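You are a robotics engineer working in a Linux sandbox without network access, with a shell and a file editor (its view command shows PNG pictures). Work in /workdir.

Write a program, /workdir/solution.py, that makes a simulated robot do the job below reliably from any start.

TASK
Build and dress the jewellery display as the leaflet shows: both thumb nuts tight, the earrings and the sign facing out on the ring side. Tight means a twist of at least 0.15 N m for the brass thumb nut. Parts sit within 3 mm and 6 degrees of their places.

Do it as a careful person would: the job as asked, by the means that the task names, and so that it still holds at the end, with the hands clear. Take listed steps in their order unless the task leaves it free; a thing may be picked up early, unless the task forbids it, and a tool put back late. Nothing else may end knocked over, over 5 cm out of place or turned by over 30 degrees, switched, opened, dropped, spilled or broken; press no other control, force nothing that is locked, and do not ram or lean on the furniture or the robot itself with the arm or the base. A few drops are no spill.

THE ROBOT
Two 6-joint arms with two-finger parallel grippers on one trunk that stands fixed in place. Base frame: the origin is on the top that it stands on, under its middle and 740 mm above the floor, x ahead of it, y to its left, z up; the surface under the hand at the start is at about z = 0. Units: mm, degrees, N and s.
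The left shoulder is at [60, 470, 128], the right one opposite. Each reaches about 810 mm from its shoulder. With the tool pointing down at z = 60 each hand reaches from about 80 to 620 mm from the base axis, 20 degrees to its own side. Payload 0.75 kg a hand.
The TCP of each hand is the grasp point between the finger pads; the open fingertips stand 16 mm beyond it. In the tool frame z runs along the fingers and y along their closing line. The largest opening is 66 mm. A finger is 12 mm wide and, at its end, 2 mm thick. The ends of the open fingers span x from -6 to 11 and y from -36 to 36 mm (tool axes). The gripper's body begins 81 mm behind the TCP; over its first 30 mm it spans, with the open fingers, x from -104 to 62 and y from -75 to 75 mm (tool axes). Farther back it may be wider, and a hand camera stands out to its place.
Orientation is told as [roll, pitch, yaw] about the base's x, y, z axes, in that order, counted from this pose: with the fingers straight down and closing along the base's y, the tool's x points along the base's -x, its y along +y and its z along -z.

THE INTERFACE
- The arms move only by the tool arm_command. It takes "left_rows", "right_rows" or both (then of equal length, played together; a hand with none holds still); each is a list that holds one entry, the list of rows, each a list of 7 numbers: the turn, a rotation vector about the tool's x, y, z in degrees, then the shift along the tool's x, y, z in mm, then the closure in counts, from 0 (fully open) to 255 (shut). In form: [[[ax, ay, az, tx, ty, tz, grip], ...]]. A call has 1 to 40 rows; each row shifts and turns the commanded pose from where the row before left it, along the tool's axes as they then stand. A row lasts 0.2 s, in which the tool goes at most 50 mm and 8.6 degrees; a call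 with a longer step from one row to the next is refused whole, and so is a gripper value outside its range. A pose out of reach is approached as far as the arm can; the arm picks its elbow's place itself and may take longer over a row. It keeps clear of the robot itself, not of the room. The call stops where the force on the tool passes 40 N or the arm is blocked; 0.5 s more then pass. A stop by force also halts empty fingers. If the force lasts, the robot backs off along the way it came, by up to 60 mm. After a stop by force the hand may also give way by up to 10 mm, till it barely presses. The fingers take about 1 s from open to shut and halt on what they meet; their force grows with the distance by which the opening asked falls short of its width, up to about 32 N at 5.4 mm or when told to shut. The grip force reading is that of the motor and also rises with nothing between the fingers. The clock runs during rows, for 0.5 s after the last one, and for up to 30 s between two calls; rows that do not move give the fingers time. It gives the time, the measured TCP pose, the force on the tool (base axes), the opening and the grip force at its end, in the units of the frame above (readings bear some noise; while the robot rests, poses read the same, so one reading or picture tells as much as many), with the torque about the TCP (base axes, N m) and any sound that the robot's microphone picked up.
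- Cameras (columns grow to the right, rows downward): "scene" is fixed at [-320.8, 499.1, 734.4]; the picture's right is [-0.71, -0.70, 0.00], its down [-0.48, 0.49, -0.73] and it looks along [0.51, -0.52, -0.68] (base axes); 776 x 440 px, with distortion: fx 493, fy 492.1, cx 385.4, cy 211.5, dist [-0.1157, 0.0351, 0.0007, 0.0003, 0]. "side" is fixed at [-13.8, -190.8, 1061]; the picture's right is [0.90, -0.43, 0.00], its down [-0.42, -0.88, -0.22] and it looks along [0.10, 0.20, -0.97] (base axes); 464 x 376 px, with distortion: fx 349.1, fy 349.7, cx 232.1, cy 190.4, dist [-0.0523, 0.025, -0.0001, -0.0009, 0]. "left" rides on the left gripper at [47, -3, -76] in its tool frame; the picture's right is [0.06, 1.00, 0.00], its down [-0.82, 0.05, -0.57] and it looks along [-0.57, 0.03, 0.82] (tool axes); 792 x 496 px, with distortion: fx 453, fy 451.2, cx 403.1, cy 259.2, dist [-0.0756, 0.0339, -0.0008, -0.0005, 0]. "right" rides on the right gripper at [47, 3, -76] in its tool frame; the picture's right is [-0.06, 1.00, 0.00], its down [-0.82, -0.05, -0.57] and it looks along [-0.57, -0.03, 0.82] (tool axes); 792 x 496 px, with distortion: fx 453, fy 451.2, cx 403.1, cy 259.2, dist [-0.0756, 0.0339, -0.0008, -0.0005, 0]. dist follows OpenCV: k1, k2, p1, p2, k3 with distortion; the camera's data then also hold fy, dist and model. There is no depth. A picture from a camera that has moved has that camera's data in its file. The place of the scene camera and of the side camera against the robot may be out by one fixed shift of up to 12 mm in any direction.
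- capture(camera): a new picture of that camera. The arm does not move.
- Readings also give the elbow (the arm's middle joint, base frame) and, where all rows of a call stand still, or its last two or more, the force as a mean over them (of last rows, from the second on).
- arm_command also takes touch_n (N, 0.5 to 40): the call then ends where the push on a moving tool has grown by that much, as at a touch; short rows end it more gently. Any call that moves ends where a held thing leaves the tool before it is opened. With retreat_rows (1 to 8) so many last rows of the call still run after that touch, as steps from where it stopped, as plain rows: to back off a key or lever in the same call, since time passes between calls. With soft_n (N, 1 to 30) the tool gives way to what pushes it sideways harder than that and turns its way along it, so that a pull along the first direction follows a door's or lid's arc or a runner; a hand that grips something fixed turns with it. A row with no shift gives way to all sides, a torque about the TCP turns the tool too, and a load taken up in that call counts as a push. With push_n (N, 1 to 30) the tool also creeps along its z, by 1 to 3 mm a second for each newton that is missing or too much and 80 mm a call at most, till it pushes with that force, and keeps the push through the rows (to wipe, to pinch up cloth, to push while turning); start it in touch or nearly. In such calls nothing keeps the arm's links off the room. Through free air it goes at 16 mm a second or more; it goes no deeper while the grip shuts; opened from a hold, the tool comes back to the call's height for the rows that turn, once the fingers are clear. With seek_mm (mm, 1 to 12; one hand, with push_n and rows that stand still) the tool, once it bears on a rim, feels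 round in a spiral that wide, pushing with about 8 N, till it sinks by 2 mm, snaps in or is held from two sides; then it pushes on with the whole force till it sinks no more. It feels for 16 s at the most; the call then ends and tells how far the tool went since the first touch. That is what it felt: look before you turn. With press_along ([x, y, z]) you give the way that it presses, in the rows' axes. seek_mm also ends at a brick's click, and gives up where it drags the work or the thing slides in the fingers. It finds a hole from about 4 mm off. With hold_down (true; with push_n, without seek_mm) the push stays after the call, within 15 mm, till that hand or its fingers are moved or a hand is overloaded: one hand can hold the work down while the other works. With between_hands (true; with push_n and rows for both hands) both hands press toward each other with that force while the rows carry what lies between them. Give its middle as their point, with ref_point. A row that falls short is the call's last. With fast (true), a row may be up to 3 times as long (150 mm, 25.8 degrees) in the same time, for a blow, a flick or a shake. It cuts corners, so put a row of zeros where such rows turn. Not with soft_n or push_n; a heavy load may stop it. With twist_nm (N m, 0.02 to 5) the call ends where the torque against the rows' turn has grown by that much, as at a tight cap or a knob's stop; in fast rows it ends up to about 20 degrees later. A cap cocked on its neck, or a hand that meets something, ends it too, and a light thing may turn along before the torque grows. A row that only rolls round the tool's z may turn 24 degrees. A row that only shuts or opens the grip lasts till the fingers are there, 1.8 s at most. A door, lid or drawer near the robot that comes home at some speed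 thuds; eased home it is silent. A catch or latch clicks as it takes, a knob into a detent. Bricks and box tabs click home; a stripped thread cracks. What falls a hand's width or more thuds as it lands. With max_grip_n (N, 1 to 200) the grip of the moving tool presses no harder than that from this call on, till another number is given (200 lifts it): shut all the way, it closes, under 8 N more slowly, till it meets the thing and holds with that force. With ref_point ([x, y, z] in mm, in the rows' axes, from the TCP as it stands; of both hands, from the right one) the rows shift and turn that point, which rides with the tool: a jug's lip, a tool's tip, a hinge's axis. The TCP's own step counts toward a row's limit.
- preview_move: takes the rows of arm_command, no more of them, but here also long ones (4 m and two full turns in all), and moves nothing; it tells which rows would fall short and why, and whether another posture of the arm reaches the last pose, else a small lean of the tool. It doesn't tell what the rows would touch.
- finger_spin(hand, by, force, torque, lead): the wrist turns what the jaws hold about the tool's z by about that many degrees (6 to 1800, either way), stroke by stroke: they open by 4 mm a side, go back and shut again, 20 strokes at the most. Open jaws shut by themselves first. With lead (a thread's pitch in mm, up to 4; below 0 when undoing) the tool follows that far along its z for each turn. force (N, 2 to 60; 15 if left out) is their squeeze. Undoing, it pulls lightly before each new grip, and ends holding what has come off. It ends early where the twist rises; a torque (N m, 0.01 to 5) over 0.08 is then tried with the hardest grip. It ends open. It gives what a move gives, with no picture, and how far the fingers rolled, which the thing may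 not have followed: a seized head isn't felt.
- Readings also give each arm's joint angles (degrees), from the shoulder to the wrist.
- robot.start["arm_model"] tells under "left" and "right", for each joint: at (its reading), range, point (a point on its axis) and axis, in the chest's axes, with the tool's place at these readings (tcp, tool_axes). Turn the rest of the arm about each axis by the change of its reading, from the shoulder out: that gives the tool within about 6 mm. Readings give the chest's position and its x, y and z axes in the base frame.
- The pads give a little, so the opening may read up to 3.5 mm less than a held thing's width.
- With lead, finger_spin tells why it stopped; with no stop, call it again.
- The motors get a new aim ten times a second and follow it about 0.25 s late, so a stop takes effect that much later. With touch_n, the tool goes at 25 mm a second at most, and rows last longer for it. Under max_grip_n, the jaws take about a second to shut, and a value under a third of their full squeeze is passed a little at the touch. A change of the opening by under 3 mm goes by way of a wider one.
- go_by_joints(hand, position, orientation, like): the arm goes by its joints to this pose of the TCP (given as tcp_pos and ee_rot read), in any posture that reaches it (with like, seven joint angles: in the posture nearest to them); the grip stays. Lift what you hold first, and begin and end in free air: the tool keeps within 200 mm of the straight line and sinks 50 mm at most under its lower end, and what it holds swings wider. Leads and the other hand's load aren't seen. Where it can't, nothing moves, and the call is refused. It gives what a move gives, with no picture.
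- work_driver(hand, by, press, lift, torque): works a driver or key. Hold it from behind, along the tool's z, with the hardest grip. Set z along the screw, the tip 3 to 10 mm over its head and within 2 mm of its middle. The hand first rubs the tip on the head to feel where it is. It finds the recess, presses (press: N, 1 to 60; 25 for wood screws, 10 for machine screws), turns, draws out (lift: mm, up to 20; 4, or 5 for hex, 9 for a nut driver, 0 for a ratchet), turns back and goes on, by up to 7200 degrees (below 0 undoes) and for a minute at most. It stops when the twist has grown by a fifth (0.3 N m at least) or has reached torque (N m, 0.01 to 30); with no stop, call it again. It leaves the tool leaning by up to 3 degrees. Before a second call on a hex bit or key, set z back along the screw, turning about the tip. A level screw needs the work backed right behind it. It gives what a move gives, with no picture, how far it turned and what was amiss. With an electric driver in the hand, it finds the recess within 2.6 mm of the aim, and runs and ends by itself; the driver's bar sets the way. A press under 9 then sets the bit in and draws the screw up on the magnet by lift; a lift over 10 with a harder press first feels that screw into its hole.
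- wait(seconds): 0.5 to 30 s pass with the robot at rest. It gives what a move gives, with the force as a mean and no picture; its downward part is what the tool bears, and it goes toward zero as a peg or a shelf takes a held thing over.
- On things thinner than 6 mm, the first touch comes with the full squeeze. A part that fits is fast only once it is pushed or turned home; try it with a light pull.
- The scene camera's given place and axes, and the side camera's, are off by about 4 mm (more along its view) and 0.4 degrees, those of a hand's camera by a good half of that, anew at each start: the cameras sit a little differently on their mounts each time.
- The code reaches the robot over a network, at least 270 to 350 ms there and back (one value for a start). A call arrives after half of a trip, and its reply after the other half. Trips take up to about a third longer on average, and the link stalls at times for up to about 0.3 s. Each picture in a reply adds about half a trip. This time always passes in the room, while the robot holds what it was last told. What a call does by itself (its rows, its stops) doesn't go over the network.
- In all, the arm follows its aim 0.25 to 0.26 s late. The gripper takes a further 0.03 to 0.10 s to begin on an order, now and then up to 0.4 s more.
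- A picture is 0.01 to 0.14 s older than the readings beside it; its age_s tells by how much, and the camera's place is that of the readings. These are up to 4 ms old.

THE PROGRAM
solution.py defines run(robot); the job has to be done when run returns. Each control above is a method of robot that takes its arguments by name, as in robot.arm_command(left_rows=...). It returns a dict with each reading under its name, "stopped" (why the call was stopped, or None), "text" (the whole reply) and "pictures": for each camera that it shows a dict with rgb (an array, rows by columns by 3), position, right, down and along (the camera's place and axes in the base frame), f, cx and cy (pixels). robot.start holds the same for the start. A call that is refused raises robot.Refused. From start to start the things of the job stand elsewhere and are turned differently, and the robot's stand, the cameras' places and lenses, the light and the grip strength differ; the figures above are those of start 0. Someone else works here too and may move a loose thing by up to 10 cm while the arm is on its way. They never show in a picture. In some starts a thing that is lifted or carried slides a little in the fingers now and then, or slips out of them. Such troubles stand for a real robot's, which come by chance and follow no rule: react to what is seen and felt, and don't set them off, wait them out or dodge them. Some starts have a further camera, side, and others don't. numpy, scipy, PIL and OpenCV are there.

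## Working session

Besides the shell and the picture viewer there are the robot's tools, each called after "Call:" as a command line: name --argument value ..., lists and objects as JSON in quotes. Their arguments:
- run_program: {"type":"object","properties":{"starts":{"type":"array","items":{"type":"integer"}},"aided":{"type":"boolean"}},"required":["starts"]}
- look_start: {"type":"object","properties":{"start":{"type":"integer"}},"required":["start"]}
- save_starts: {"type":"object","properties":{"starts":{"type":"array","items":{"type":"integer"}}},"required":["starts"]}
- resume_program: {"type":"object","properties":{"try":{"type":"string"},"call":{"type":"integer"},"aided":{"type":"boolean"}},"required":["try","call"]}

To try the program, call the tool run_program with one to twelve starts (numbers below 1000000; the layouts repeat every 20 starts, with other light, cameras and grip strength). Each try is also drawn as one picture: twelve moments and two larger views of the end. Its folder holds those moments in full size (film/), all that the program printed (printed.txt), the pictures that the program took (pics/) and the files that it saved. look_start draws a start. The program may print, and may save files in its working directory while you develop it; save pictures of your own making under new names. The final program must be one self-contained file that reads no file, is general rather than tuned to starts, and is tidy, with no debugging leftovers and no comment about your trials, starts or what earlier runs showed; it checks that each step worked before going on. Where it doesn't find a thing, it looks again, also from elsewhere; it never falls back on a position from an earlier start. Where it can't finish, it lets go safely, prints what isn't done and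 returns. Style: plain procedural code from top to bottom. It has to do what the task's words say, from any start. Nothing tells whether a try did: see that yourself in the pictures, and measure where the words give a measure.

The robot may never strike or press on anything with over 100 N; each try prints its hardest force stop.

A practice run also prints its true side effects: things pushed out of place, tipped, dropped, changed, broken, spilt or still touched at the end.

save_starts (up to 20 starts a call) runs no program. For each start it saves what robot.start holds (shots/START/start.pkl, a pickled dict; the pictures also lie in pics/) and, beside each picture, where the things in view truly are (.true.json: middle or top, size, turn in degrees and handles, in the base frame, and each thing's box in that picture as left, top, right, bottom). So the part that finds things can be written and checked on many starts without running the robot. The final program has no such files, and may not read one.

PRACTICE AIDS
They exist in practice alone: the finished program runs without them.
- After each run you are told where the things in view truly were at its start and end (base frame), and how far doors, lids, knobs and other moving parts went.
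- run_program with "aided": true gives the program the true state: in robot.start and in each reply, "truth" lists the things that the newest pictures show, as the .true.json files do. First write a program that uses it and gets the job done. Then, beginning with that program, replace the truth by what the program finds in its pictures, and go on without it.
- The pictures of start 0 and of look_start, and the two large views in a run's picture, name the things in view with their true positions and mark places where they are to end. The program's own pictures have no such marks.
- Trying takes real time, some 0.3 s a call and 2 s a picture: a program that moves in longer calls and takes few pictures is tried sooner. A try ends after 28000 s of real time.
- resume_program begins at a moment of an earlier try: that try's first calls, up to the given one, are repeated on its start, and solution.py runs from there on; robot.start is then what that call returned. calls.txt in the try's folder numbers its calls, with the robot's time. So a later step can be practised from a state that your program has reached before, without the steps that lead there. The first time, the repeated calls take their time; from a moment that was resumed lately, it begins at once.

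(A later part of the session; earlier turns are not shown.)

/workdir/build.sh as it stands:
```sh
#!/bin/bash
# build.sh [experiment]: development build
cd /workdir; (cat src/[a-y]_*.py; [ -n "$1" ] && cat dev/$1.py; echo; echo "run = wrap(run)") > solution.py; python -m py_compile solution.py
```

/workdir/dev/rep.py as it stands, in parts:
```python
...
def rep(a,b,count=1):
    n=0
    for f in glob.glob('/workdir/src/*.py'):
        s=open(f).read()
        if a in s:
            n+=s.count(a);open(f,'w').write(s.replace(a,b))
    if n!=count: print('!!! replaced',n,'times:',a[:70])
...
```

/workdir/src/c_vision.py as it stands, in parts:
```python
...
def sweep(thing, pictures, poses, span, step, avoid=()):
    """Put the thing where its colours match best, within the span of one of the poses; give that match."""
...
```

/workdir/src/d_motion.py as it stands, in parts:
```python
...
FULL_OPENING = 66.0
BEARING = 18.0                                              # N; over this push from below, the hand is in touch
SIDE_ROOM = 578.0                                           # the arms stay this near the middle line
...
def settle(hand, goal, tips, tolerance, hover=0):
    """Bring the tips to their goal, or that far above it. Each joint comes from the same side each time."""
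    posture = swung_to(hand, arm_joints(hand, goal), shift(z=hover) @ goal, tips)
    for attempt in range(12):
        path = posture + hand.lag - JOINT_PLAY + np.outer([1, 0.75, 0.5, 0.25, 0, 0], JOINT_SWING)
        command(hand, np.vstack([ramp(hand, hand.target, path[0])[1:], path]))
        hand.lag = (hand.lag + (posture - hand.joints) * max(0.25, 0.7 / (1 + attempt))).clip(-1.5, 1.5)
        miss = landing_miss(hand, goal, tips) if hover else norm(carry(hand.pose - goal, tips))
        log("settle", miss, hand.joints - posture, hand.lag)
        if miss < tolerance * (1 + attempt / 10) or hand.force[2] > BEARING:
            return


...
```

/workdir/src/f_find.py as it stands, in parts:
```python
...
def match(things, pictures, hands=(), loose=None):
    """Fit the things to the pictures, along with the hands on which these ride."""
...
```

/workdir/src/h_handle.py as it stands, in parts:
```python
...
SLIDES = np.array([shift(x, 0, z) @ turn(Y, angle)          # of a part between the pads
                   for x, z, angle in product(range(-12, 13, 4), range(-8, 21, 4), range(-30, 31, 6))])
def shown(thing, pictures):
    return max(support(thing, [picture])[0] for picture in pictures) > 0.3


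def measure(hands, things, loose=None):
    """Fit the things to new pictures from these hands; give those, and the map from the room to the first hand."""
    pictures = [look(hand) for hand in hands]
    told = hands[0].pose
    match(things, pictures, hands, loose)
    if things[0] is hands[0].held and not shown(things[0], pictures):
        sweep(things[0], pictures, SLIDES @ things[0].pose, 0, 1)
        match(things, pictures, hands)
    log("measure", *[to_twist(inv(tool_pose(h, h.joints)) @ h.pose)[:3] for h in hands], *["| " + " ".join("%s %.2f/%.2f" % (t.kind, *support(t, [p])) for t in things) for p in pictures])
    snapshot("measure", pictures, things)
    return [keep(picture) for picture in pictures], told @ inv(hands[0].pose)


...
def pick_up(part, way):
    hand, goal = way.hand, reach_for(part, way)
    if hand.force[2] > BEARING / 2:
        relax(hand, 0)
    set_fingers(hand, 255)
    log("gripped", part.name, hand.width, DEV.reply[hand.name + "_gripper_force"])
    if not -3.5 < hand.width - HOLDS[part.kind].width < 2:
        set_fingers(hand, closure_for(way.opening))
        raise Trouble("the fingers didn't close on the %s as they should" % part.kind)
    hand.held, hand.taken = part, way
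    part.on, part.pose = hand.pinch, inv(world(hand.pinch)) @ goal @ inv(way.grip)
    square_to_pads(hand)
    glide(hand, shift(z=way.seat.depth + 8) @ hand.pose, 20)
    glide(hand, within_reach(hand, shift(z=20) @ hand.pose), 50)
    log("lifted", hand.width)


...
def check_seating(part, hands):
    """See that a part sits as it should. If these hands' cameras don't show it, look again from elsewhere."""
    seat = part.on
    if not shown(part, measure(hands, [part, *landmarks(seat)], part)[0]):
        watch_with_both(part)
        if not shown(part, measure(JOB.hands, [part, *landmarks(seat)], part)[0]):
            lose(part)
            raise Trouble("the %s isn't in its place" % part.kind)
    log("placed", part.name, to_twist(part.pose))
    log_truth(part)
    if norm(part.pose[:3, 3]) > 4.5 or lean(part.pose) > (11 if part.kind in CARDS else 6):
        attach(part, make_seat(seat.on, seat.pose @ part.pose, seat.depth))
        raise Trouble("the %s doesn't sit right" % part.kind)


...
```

```bash
cd /workdir; cat src/e_look.py src/f_find.py
```

```text
# ---------------------------------------------------------------------------
# Looking, and calibrating the arms
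# ---------------------------------------------------------------------------

TABLE_SPOTS = np.array([(x, y, 10.0) for x in range(0, 601, 25) for y in range(-500, 501, 25)
                        if np.hypot(x, y) > 70 and np.hypot(x - 60, abs(y) - 470) > 140 and np.hypot(x, y) < 650])


def look(hand):
    """A picture from the hand's camera. It rides on the hand, so it holds only till the hand moves."""
    data = JOB.robot.capture(camera=hand.name)["pictures"][hand.name]
    reading = camera_pose(data) @ inv(hand.read_mount)
    hand.skews.append(true_joints(hand, reading) - hand.joints)
    note_pose(hand, reading_at(hand, true_joints(hand, reading) - np.median(hand.skews, 0)))
    picture = make_picture(data, hand.white, hand.mount, hand)
    picture.hand, picture.reading = hand, reading
    picture.screens = JOB.things + hand.body + other_hand(hand).body
    return picture


def keep(picture):
    """Fix a picture, and the grippers that it shows, where they are now."""
    picture.screens = [make_thing(s.name, s.kind, world(s), None, s.shape) if s.kind == "gripper" else s
                       for s in picture.screens]
    attach(picture, None)
    return picture


def imagined_picture(hand, joints):
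    """The camera as it would stand in that posture, with the fingers open."""
    tool = Record(pose=tool_pose(hand, joints), on=None)
    picture = make_picture(hand.lens, hand.white, hand.mount, tool)
    picture.screens = [make_thing(f.name, f.kind, shift(y=f.on.side * FULL_OPENING / 2), tool, f.shape)
                       for f in hand.body[:4]]
    return picture


def viewpoints(hand, targets, distances, leans, count=400, beside=(), floor=0.0):
    """Random postures, clear of everything, from which the camera looks at one of the targets."""
    uniform = JOB.random.uniform
    cameras = (shift(*JOB.random.choice(targets, count).T) @ turn(Z, uniform(0, 360, count))
               @ turn(Y, 180 + uniform(*leans, count)) @ turn(Z, uniform(0, 360, count))
               @ shift(z=-uniform(*distances, count)) @ turn(X, -7))
    joints = arm_joints(hand, cameras @ inv(hand.mount))
    joints = joints[(joint_margin(joints) > 3) & (np.abs(joints[:, 3]) < 65) & (joints[:, 4] > 30)]
    return joints[clearance(hand, joints, FULL_OPENING, beside=beside, floor=floor) > 18]


def effort(hand, joints):
    """About how many seconds the way to each posture takes."""
    return np.abs((joints - hand.joints) / JOINT_RATES).max(-1)


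def rest_posture(hand):
    return np.array([-5 * hand.side, -15, 85, 0, 100, 0.0])


def stand_back(hand):
    """Take a hand to its place of rest; if the other is in its way and free, that one goes first."""
    if effort(hand, rest_posture(hand)) > 0.2:
        try:
            travel(hand, rest_posture(hand))
        except Trouble:
            if other_hand(hand).held:
                raise
            travel(other_hand(hand), rest_posture(other_hand(hand)))
            travel(hand, rest_posture(hand))


def fit_mount(hand, pictures):
    """Find where the camera sits on the hand from the fingers that it sees."""
    camera = Record(pose=hand.read_mount, on=hand)
    views = [make_picture(dict(hand.lens, rgb=picture.rgb), hand.white, np.eye(4), camera) for picture in pictures]
    for view in views:
        view.screens = [make_thing("knuckle", f.kind, f.pose, f.on, f.shape) for f in hand.body[1:4:2]]
    covariance = fit(hand.body[0:4:2], views, [(camera, [1.5, 1.5, 3, 0.25, 0.25, 0.25])], (24, 10, 4, 3))
    hand.mount = hand.finger_mount = camera.pose
    hand.mount_weight = inv(np.linalg.cholesky(covariance + np.diag([0.25, 0.25, 0.3, 0.01, 0.01, 0.05]) ** 2))


def sight_base(base, picture, reaches):
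    """The base's pose in a picture's own frame, with its weights; None if the picture doesn't bear it out."""
    seen = make_thing(base.name, base.kind, base.pose)
    covariance = fit([seen], [picture], [(seen, [10, 10, 10, 2, 2, 2])], reaches)
    borne, share = support(seen, [picture])
    log("sight", picture.hand.name, borne, share, to_twist(inv(base.pose) @ seen.pose))
    if borne < 0.75 or share < 0.35:
        return None
    noise = np.diag([0.25, 0.25, 0.25, 0.05, 0.05, 0.05]) ** 2
    return Record(hand=picture.hand, reading=picture.reading, pose=inv(world(picture)) @ seen.pose,
                  weight=inv(np.linalg.cholesky(2 * covariance + noise)))


def adjust_arms(base, sightings):
    """Fit the joints' zero errors, the mounts and the places of arms and base to all sightings; give the misfit."""
    def unpack(values):
        return shift(*values[:2]) @ turn(Z, values[2]), [np.split(arm, [6, 9]) for arm in np.split(values[3:], 2)]

    def misfit(values):
        pose, arms = unpack(values)
        terms = []
        for hand, (offsets, stand, mount) in zip(JOB.hands, arms):
            terms += [offsets / [1.5, 0.6, 0.6, 4, 4, 4], stand / [9, 9, 2], hand.mount_weight @ mount]
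            own = [s for s in sightings if s.hand is hand]
            if own:
                joints = arm_joints(hand, shift(*stand) @ np.array([s.reading for s in own]), 0)
                tools = tool_pose(hand, joints - np.median(hand.skews, 0) + offsets)
                cameras = tools @ hand.finger_mount @ from_twist(mount)
                terms += [s.weight @ to_twist(inv(camera @ s.pose) @ pose) for s, camera in zip(own, cameras)]
        return np.concatenate(terms)

    guess = np.r_[base.pose[:2, 3], heading(base.pose), *(np.r_[h.offsets, h.stand, np.zeros(6)] for h in JOB.hands)]
    guess = least_squares(misfit, guess, method="lm", xtol=1e-5).x
    result = least_squares(misfit, guess, loss="cauchy", f_scale=3, max_nfev=10)
    base.pose, arms = unpack(result.x)
    log("adjust", result.x, np.sqrt(np.mean(result.fun ** 2)))
    for hand, (offsets, stand, mount) in zip(JOB.hands, arms):
        hand.offsets, hand.stand, hand.mount = offsets, stand, hand.finger_mount @ from_twist(mount)
        note_pose(hand, hand.reading)
        note_aim(hand, hand.aim)
    return np.sqrt(np.mean(result.fun ** 2))


def spot_base(picture):
    """Search one picture for the base, whichever way round it lies."""
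    base = make_thing("base", "base", None)
    middles = [shift(x, y) for x in (260, 460) for y in (-100, 100)]
    sweep(base, [picture], [at @ turn(Z, angle) for at in middles for angle in range(-180, 0, 10)], 100, 10)
    sweep(base, [picture], [base.pose @ turn(Z, angle) for angle in range(-8, 9, 2)], 16, 4)
    ways = [make_thing(base.name, base.kind, base.pose @ turn(Z, angle)) for angle in (0, 180)]
    scores = []
    for way in ways:
        fit([way], [picture], [(way, [8, 8, 20, 4, 4, 2])], (36, 24, 12, 5, 3))
        edges = edge_candidates(way, picture, 3)
        scores.append(((edges.weights * (np.abs(edges.offsets) < 1.6)).max(1) - 0.15).sum())
    log("spot", scores, to_twist(base.pose))
    return ways[np.argmax(scores)]


def calibrate(base):
    """Look at the base from many postures of each arm and learn from that where the hands truly are."""
    for hand in JOB.hands:
        fit_mount(hand, [Record(rgb=hand.lens["rgb"])])
    sightings = []
    for hand in JOB.hands:
        stand_back(other_hand(hand))
        beside, pictures, done = [other_hand(hand).joints], [], []
        while len(done) < 8 and len(pictures) < 16:
            if done:
                postures = viewpoints(hand, [base.pose[:3, 3] + [0, 0, 20]], (250, 330), (5, 45), 1500, beside, 137)
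                novelty = cdist(postures * [1, 2, 1, 2, 2, 0.7], np.array(done) * [1, 2, 1, 2, 2, 0.7]).min(1)
                travel(hand, postures[np.argmax(novelty - 6 * effort(hand, postures))])
            else:
                target = base.pose[:3, 3] + JOB.random.normal(0, [50, 50, 0]) * bool(pictures)
                postures = viewpoints(hand, [target], (380, 430), (15, 35), 1500, beside, 162)
                travel(hand, postures[np.argmin(effort(hand, postures))])
            pictures.append(look(hand))
            sighting = done and sight_base(base, pictures[-1], (45, 20, 8, 3))
            if not sighting:
                guess = spot_base(pictures[-1])
                if sightings and abs(wrapped(heading(guess.pose) - heading(base.pose))) > 90:
                    guess.pose = guess.pose @ turn(Z, 180)
                sighting = sight_base(guess, pictures[-1], (3, 3))
                if sighting and not sightings:
                    base.pose = guess.pose
            if sighting:
                sightings.append(sighting)
                done.append(hand.joints)
                adjust_arms(base, sightings)
        if len(done) < 5:
            raise Trouble("the %s camera doesn't find the base" % hand.name)
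        fit_mount(hand, pictures)
        if adjust_arms(base, sightings) > 5:
            raise Trouble("the pictures disagree about where the base is")


def survey():
    """Pictures that together show each spot of the table twice."""
    spots, views = TABLE_SPOTS, []
    for hand in JOB.hands:
        clear = blind_map(imagined_picture(hand, hand.joints))
        clear = cv2.erode(clear, np.ones((41, 41), np.uint8), borderValue=0)
        for joints in viewpoints(hand, spots, (300, 400), (0, 35), 1500, [rest_posture(other_hand(hand))], 162)[:300]:
            camera = imagined_picture(hand, joints)
            pixels, seen = to_pixels(camera, spots)
            sight = world(camera)[:3, 3] - spots
            slant = norm(sight[:, :2], axis=1) / sight[:, 2]       # from straight above, glare hides the colours
            seen &= (sample(clear, pixels[None])[0] > 0) & (norm(sight, axis=1) < 480) & (slant > 0.25) & (slant < 1.1)
            views.append(Record(name=len(views), hand=hand, joints=joints, seen=seen))
    wanted, chosen = np.full(len(spots), 2), []
    while views and len(chosen) < 18:
        view = max(views, key=lambda v: v.seen @ wanted ** 2 * (1 - abs(v.joints[5]) / 900))
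        if view.seen @ wanted ** 2 <= 10:
            break
        chosen.append(view)
        views.remove(view)
        wanted = (wanted - view.seen).clip(min=0)
    log("survey", len(chosen), np.bincount(wanted))
    pictures = []
    for hand in sorted(JOB.hands, key=lambda h: -effort(h, rest_posture(h))):
        own = [view for view in chosen if view.hand is hand]
        while own:
            view = min(own, key=lambda v: effort(hand, v.joints))
            own.remove(view)
            stand_back(other_hand(hand))
            hand.closure = 0
            travel(hand, view.joints)
            pictures.append(keep(look(hand)))
    return pictures


def set_up(robot):
    JOB.robot, JOB.random, JOB.troubles = robot, np.random.default_rng(1), 0
    JOB.hands = [make_hand("left", 1, robot.start), make_hand("right", -1, robot.start)]
    JOB.things = [make_thing("pole", "pole", np.eye(4))]
    JOB.things += [make_thing(h.name + " foot", "arm foot", shift(*h.shoulder[:2])) for h in JOB.hands]
    JOB.base = make_thing("base", "base", shift(360))       # the search for it begins straight ahead
    JOB.leaflet = make_thing("leaflet", "leaflet", None)
    JOB.missing = [make_thing("%s %d" % (kind, k), kind, None) for k, kind in enumerate(LOOSE_KINDS)]
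    JOB.slots = {}                                          # for each kind of card, the slots that it fits
    note_readings(robot.start)


# ---------------------------------------------------------------------------
# Finding the parts
# ---------------------------------------------------------------------------

# How unsure the twist is of a thing on the table, of a card in its slot, of a hand, and of what it holds.
ON_TABLE = [4, 4, 0.1, 0.05, 0.05, 4]
IN_SLOT = [0.5, 0.5, 0.1, 1.5, 0.1, 0.5]
OF_HAND = [1.2, 1.2, 1.2, 0.25, 0.25, 0.25]
IN_HAND = [2.5, 0.4, 2.5, 0.7, 4, 0.7]
FLAT_IN_HAND = [2.5, 0.02, 2.5, 0.1, 4, 0.1]
IN_SEAT = [0.4, 0.4, 0.2, 0.2, 0.2, 0.2]
JUST_SET = [1, 1, 3, 2, 2, 2]

LOOSE_KINDS = ["rack", "shelf", "post", "post", "cone", "cone", "cone", "nut", "nut"] + RINGS
LEANS = shift(z=5) @ turn(X, np.array([0.0, -5.5, 5.5])) @ shift(z=-5)          # of a card in its slot
LYING = {"cone": shift(-20, 0, 15.2) @ turn(Y, 102), "post": shift(-50, 0, 10) @ turn(Y, 90)}
ENOUGH_CREDIT = 0.21


def resting_poses(thing):
    """The ways in which a thing may rest on the table. One that was found before may have toppled since."""
    angles = {"shelf": range(0, 180, 6), "rack": range(0, 180, 10), "post": range(0, 90, 30)}.get(thing.kind, [0])
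    if thing.kind in LYING and thing.pose is not None:
        return np.concatenate([turn(Z, angles), turn(Z, range(0, 360, 15)) @ LYING[thing.kind]])
    return turn(Z, angles)


def search_step(thing):
    return 10 if thing.shape.radius > 80 else 4 if thing.shape.radius > 25 else 3


def square_to_pads(hand):
    """A held part lies flat between the pads: it can only have slid along them or swung about the pinch."""
    part, grip = hand.held, hand.taken.grip
    slide = to_twist(inv(PINCH) @ hand.pinch.pose @ part.pose @ grip @ PINCH) * [1, 0, 1, 0, 1, 0]
    hand.pinch.pose, part.pose = PINCH, from_twist(slide) @ inv(grip @ PINCH)


def freedom(thing):
    """The node that a fit may move to match the thing, and how far. A seated thing is first put in its place."""
    for hand in JOB.hands:
        if thing is hand.held:
            square_to_pads(hand)
            return hand.pinch, FLAT_IN_HAND if thing.kind in CARDS else IN_HAND
    if thing.on is None:
        return thing, (np.reshape(ON_TABLE, (2, 3)) @ thing.pose[:3, :3] ** 2).ravel()
    thing.pose = np.eye(4)
    return thing, IN_SLOT if thing.kind in JOB.slots else IN_SEAT


def match(things, pictures, hands=(), loose=None):
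    """Fit the things to the pictures, along with the hands on which these ride."""
    free = [(node, JUST_SET if node is loose else spread) for node, spread in map(freedom, things)]
    for thing, (node, _) in zip(things, free):
        if thing.kind in CARDS and node is thing and thing.on:
            sweep(thing, pictures, LEANS, 0, 1)
    fit(things, pictures, free + [(hand, OF_HAND) for hand in hands], (24, 12, 6, 3) if hands else (14, 7, 3))


def others_than(thing):
    return [other for other in JOB.things if not rides_on(other, thing)]


def lookalikes(thing):
    """Poses that are hard to tell from each other: the shelf slid lengthways, a lying post end for end."""
    if thing.kind == "shelf":
        return list(thing.pose @ shift(np.arange(-42, 43, 3)))
    if thing.kind == "post" and toppled(thing):
        return [thing.pose, thing.pose @ shift(z=POST_BODY) @ turn(X, 180)]
    return []


def home_in(thing, pictures):
    step = search_step(thing)
    sweep(thing, pictures, spun(thing.pose, [-3, -1, 1, 3]), 6 * step, step / 3, others_than(thing))
    match([thing], pictures)
    if lookalikes(thing):
        sweep(thing, pictures, lookalikes(thing), 1, 1)
        match([thing], pictures)


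def credit(thing, pictures):
    """How well the two best pictures show the thing's edges and colours where it is thought to be, from 0 to 1."""
    scores, hollow = [0.0], []
    ground = list(COLOURS).index("walnut" if footing(thing)[0, 2] > BASE_TOP else "table")
    for picture in pictures:
        if edge_candidates(thing, picture, 3).share > 0.4:
            seen = make_thing(thing.name, thing.kind, world(thing))
            fit([seen], [picture], [(seen, OF_HAND)], (6, 3))
            scores.append(support(seen, [picture])[0] * contrast_scores(seen, [picture], np.zeros((1, 3)), 1.6)[0])
            middle = to_pixels(picture, carry(seen.pose, [[seen.shape.middle]]))[0]
            hollow.append(sample(colour_map(picture, ground), middle)[0, 0] > 128)
    log("credit", thing.name, world(thing)[:2, 3], sorted(scores), np.mean(hollow) if hollow else -1)
    if not hollow or (np.mean(hollow) > 0.4) != (thing.kind in RINGS):
        return 0.0
    return np.mean(sorted(scores)[-2:])


def search(thing, pictures, spots):
    """Put the thing at its likeliest place among the spots, away from the other things; tell if it is there."""
    poses, step, votes = resting_poses(thing), search_step(thing), np.zeros(len(spots))
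    for picture in pictures:
        pixels, seen = to_pixels(picture, spots[None])
        nearby = cv2.dilate(colour_map(picture, thing.shape.colour[0]), np.ones((51, 51), np.uint8))
        votes += (seen * sample(blind_map(picture), pixels) * ((sample(nearby, pixels) > 128) - 0.4))[0]
    tiles = np.unique(np.round(spots[votes > 0, :2] / (14 * step)), axis=0) * 14 * step
    guesses = [make_thing(thing.name, thing.kind, None) for _ in tiles]
    for guess, tile in zip(guesses, tiles):
        guess.score = sweep(guess, pictures, shift(*tile, spots[0, 2] - 10) @ poses, 7 * step, step, JOB.things)
    for guess in sorted(guesses, key=lambda one: -one.score)[:8]:
        home_in(guess, pictures)
        room = min(gaps_to(other, footing(guess))[0] for other in JOB.things)
        if room > 5 and credit(guess, pictures) > ENOUGH_CREDIT:
            thing.pose, thing.on = guess.pose, None
            return True
    return False


def first_pictures():
    pictures = [make_picture(data, table_tint(data["rgb"]), camera_pose(data))
                for data in JOB.robot.start["pictures"].values()]
    for picture in pictures:
        picture.screens = JOB.hands[0].body + JOB.hands[1].body
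    return pictures


def find_leaflet(pictures):
    """Search the far half of the table for the leaflet's stand, which the arms must keep clear of."""
    sweep(JOB.leaflet, pictures, [shift(530, 0)], 180, 8)
    fit([JOB.leaflet], pictures, [(JOB.leaflet, [10, 10, 0.1, 0.1, 0.1, 2])], (24, 10, 3))
    log("leaflet", to_twist(JOB.leaflet.pose))


def fill_rack(rack, pictures):
    """Tell which way the rack faces, and which card stands in which of its slots."""
    def filled(way, order):
        return [make_thing(kind, kind, LEANS[int(kind in CARDS)], make_seat(rack, way @ shift(*slot, 8), 10))
                for kind, slot in zip(("sign",) + order, RACK_SLOTS)]

    fillings = [filled(turn(Z, angle), order) for angle in (0, 180) for order in permutations(CARDS)]
    scores = [sum(contrast_scores(card, pictures, np.zeros((1, 3)), 1.6)[0] for card in cards) for cards in fillings]
    log("rack", scores)
    sign, *cards = fillings[np.argmax(scores)]
    JOB.things += [sign, *cards]
    JOB.slots = {"sign": [sign.on], **{card.kind: [card.on for card in cards] for card in cards}}


def recheck(pictures):
    """Follow the things on the table to where the pictures show them; the parts that they don't show are missing."""
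    for thing in [one for one in JOB.things if one.on is None and one.kind in ("base", "rack", *HOLDS)]:
        if thing.shape.radius > 80:             # shifted lengthways, a long thing would still half match its old place
            sweep(thing, pictures, spun(thing.pose, range(-42, 43, 6)), 110, 10, others_than(thing))
            home_in(thing, pictures)
        match([thing], pictures)
        log("recheck", thing.name, to_twist(world(thing)))
        if thing.kind in HOLDS and credit(thing, pictures) < ENOUGH_CREDIT:
            lose(thing)


def take_stock():
    """Survey the table till all things are found, where they were or elsewhere. A lost part may lie on the base."""
    pictures = survey()
    find_leaflet(pictures)
    recheck(pictures)
    base_spots = carry(JOB.base.pose, list(product(range(-125, 126, 25), range(-50, 51, 25), [BASE_TOP + 10])))
    for attempt in range(3):
        pictures += survey() if attempt else []
        for thing in list(JOB.missing):
            if search(thing, pictures, TABLE_SPOTS) or thing.pose is not None and search(thing, pictures, base_spots):
                JOB.missing.remove(thing)
                JOB.things.append(thing)
                if thing.kind == "rack":
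                    fill_rack(thing, pictures)
        snapshot("found", pictures)
        if not JOB.missing:
            return
    raise Trouble("not found: " + ", ".join(thing.kind for thing in JOB.missing))
```

```bash
cd /workdir; cat dev/ov.py dev/fin.py dev/sm dev/lg dev/na.py; ls; ls tries 2>/dev/null | tail -3; df -h . | tail -1
```

```text
from core import *
import re
# ov.py RUN K pic... : overlays of the measure snapshots that end at these picture counts
run=sys.argv[1];k=float(sys.argv[2]);L=open(f'/workdir/runs/{run}/log.txt').read();ims=[]
for p in sys.argv[3:]:
    n=int(re.findall(r' p%s SNAP (\d+) measure'%p,L)[-1]);P,T=loadsnap(run,n)[:2]
    for pic in P:
        if k>0: ims.append(draw(pic,T,k))
        else:
            u,v=to_pixels(pic,carry(world(T[0]),[T[0].shape.middle*.6]))[0][0].astype(int);r=int(200/-k);u=np.clip(u,r,792-r);v=np.clip(v,r,496-r);ims.append(draw(pic,T,-k,.7,(u-r,v-r,u+r,v+r)))
grid(ims,int(1620/(792*k)) if k>0 else 4)
# fin.py RUN...: last true pose of each part, relative to the base
import sys,pickle,glob,numpy as np
def replies(run):
    f=open(run+'/replies.pkl','rb')
    while True:
        try: yield pickle.load(f)
        except EOFError: return
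if __name__=='__main__':
  for run in sorted(sum([glob.glob('/workdir/runs/'+a+'*') for a in sys.argv[1:]],[])):
    last={}
    for name,r in replies(run):
        for t in r.get('truth') or []:
            last[t['name']]=t
    B=last['display base'];a=np.radians(B['yaw']);R=np.array([[np.cos(a),np.sin(a),0],[-np.sin(a),np.cos(a),0],[0,0,1]])
    s=run.split('_')[-1]+': '
    for n,t in last.items():
        if any(k in n for k in('card','sign','shelf','ring ','post')) or n.endswith('ring'):
            c=R@(np.array(t['centre'])-[*B['centre'][:2],0])
            s+='%s(%.0f %.0f %.0f|%d) '%(n.split()[0][:4],*c,t['tilt'])
    print(s)
  print(last['lapis earring card'],last['brass thumb nut'])
#!/bin/bash
for r in /workdir/runs/$1*; do echo -n "== ${r##*/} "; /workdir/dev/lg ${r##*/} | grep -E 'PLAN|seen|TROUBLE' | awk '{ if ($4=="PLAN") printf "| %s %s ", $1,substr($5,1,4); else if ($4=="seen") printf "(%.0f)", $7; else printf " TROUBLE " }'; echo; done
#!/bin/bash
# lg RUN [from-pattern] : compact log
f=/workdir/runs/$1/log.txt
sed -n "/${2:-SNAP 1 found}/,\$p" $f | grep -v 'SNAP.*measure' | sed -E 's/ +/ /g; s/\[ /[/g; s/ \]/]/g; s/(^|[^0-9])0\./\1./g; s/^ ?([0-9]+)\.[0-9] /\1 /'
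# na.py RUN..: true turn of each nut (relative to its post) beyond 6 turns, against the twist felt
import sys,glob,re,numpy as np
sys.path.insert(0,'/workdir/dev')
from fin import replies
wr=lambda a,p=360:(a+p/2)%p-p/2
for run in sorted(sum([glob.glob('/workdir/runs/'+a+'*') for a in sys.argv[1:]],[])):
    H={1:[],-1:[]};B=None;P={}
    for i,(name,r) in enumerate(replies(run)):
        T=r.get('truth') or []
        for t in T:
            if t['name']=='display base': B=t
        for t in T:
            if t['name']=='square post' and t['centre'][2]==70: P[int(np.sign(t['centre'][1]-B['centre'][1]))]=t
        for t in T:
            if 'nut' in t['name'] and 128<=t['centre'][2]<=135 and t['tilt']<2:
                s=int(np.sign(t['centre'][1]-B['centre'][1]))
                if s in P and np.hypot(*(np.array(P[s]['centre'])-t['centre'])[:2])<2.5: H[s].append((i,t['centre'][2],t['yaw']-P[s]['yaw'],B['yaw']))
    tw=[np.array(re.search(r'\[(.*?)\]',l).group(1).split(),float) for l in open(run+'/log.txt') if ' twists ' in l]
    print(run[-7:],*['| %+4.0f z%d base%+.0f'%(wr(h[0][2]-h[-1][2]),h[-1][1],h[-1][3]-h[0][3]) for h in H.values() if h],*['| last %.2f m3 %.2f first %.2f'%(t[-1],t[-3:].mean(),t[2:8].mean()) for t in tw])
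__pycache__
all.txt
build.sh
crop.py
dev
final.sh
lay.py
mont.py
pics
resume.sh
runs
shots
solution.py
src
start0
v
/dev/vda        252G   12G   70G  14% /
```

```bash
cd /workdir/dev; ./lg 024_start1003 | grep -B14 -m1 TROUBLE | cut -c1-220; python ov.py 024_start1003 -2 63 65
```

```text
347 c138 p57 gripped cone 5 14.60 30.30
350 c140 p57 lifted 14.60
354 c141 p57 watcher 80 168.43
360 c144 p59 measure [.21 -.09 -.3] [.09 .1 -.32] | cone .61/.76 base .95/.15 | cone .52/.74 base .95/.71
360 c144 p59 in hand [2.11 -.17 -.89 -.21 -.19 -.16] miss 4.25
363 c145 p59 settle 1.26 [-.03 .03 -.48 .04 .2 -.] [.02 -.02 .34 -.03 -.14 .]
366 c146 p59 settle .48 [.05 -.2 .4 -.2 -.3 -.04] [-. .05 .2 .04 -.03 .02]
366 c148 p61 measure [.23 -.04 -.18] [.15 -.06 -.24] | cone .50/.76 base .95/.15 | cone .54/.71 base .94/.67
366 c148 p61 in hand [2.13 -.18 -.96 -.22 -.24 -.19] miss .25
369 c149 p61 entered [-.89 -.6 3.26 -.22 -.07 .27] [-4.9 9.1 -.1]
372 c151 p61 pressed [-.33 .18 .18 -.12 -.07 .28] [3.5 -3.4 9.7]
374 c154 p63 measure [.2 .16 -.47] [.31 .24 -.31] | cone .16/.66 base .94/.12 | cone .24/.67 base .94/.66
374 c154 p63 seen [2.97 .37 7.27 .38 -27.02 .56] [-1.8 3.9 -.8]
378 c157 p65 measure [.23 .46 -.66] [.59 .29 -.19] | cone .30/.66 base .94/.13 | cone .29/.73 base .94/.66
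378 c157 p65 TROUBLE the cone isn't where it was expected 
```

View /workdir/v/a.png

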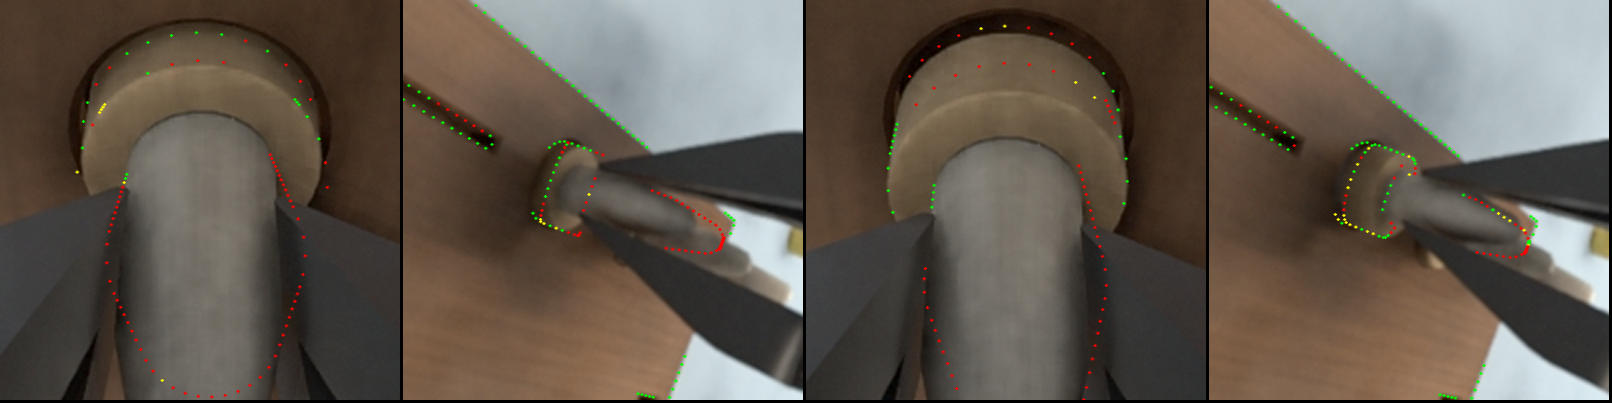

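```bash
cd /workdir/dev; cat rep.py | head -30; python - <<'E'
from rep import *
rep('''    if things[0] is hands[0].held and not shown(things[0], pictures):
        sweep(things[0], pictures, SLIDES @ things[0].pose, 0, 1)
        match(things, pictures, hands)
''','''    part, pinch = hands[0].held, hands[0].pinch
    if part is things[0] and not shown(part, pictures):     # it may have slid in the fingers
        unslid = pinch.pose, part.pose
        sweep(part, pictures, SLIDES @ part.pose, 0, 1)
        match(things, pictures, hands)
        if not shown(part, pictures):
            pinch.pose, part.pose = unslid
''')
rep('BEARING = 18.0 ','BEARING = 11.0 ')
rep('hand.force[2] > BEARING / 2','hand.force[2] > BEARING')
rep('''    if norm(part.pose[:3, 3]) > 4.5 or lean''','''    if norm(part.pose[:3, 3].clip([-99, -99, 0])) > 4.5 or lean''')
E
cd ..; ./build.sh
```

```text
import glob
def rep(a,b,count=1):
    n=0
    for f in glob.glob('/workdir/src/*.py'):
        s=open(f).read()
        if a in s:
            n+=s.count(a);open(f,'w').write(s.replace(a,b))
    if n!=count: print('!!! replaced',n,'times:',a[:70])
def redef(src):
    import re
    for part in re.split(r'\n\n\n(?=def )',src.strip('\n')):
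        name=re.match(r'def (\w+)',part).group(1);n=0
        for f in glob.glob('/workdir/src/*.py'):
            s=open(f).read();m=re.search(r'^def %s\(.*?\n\n\n'%name,s,re.S|re.M)
            if m: n+=1;open(f,'w').write(s[:m.start()]+part+'\n\n\n'+s[m.end():])
        if n!=1: print('!!! redef',name,n)
```

```bash
cd /workdir/dev; python - <<'E'
from rep import *
rep('''    if norm(part.pose[:3, 3].clip([-99, -99, 0])) > 4.5 or lean''','''    x, y, height = part.pose[:3, 3]
    if norm([x, y, max(height, 0)]) > 4.5 or lean''')
E
cd ..; ./build.sh
```

```text
(no output)
```

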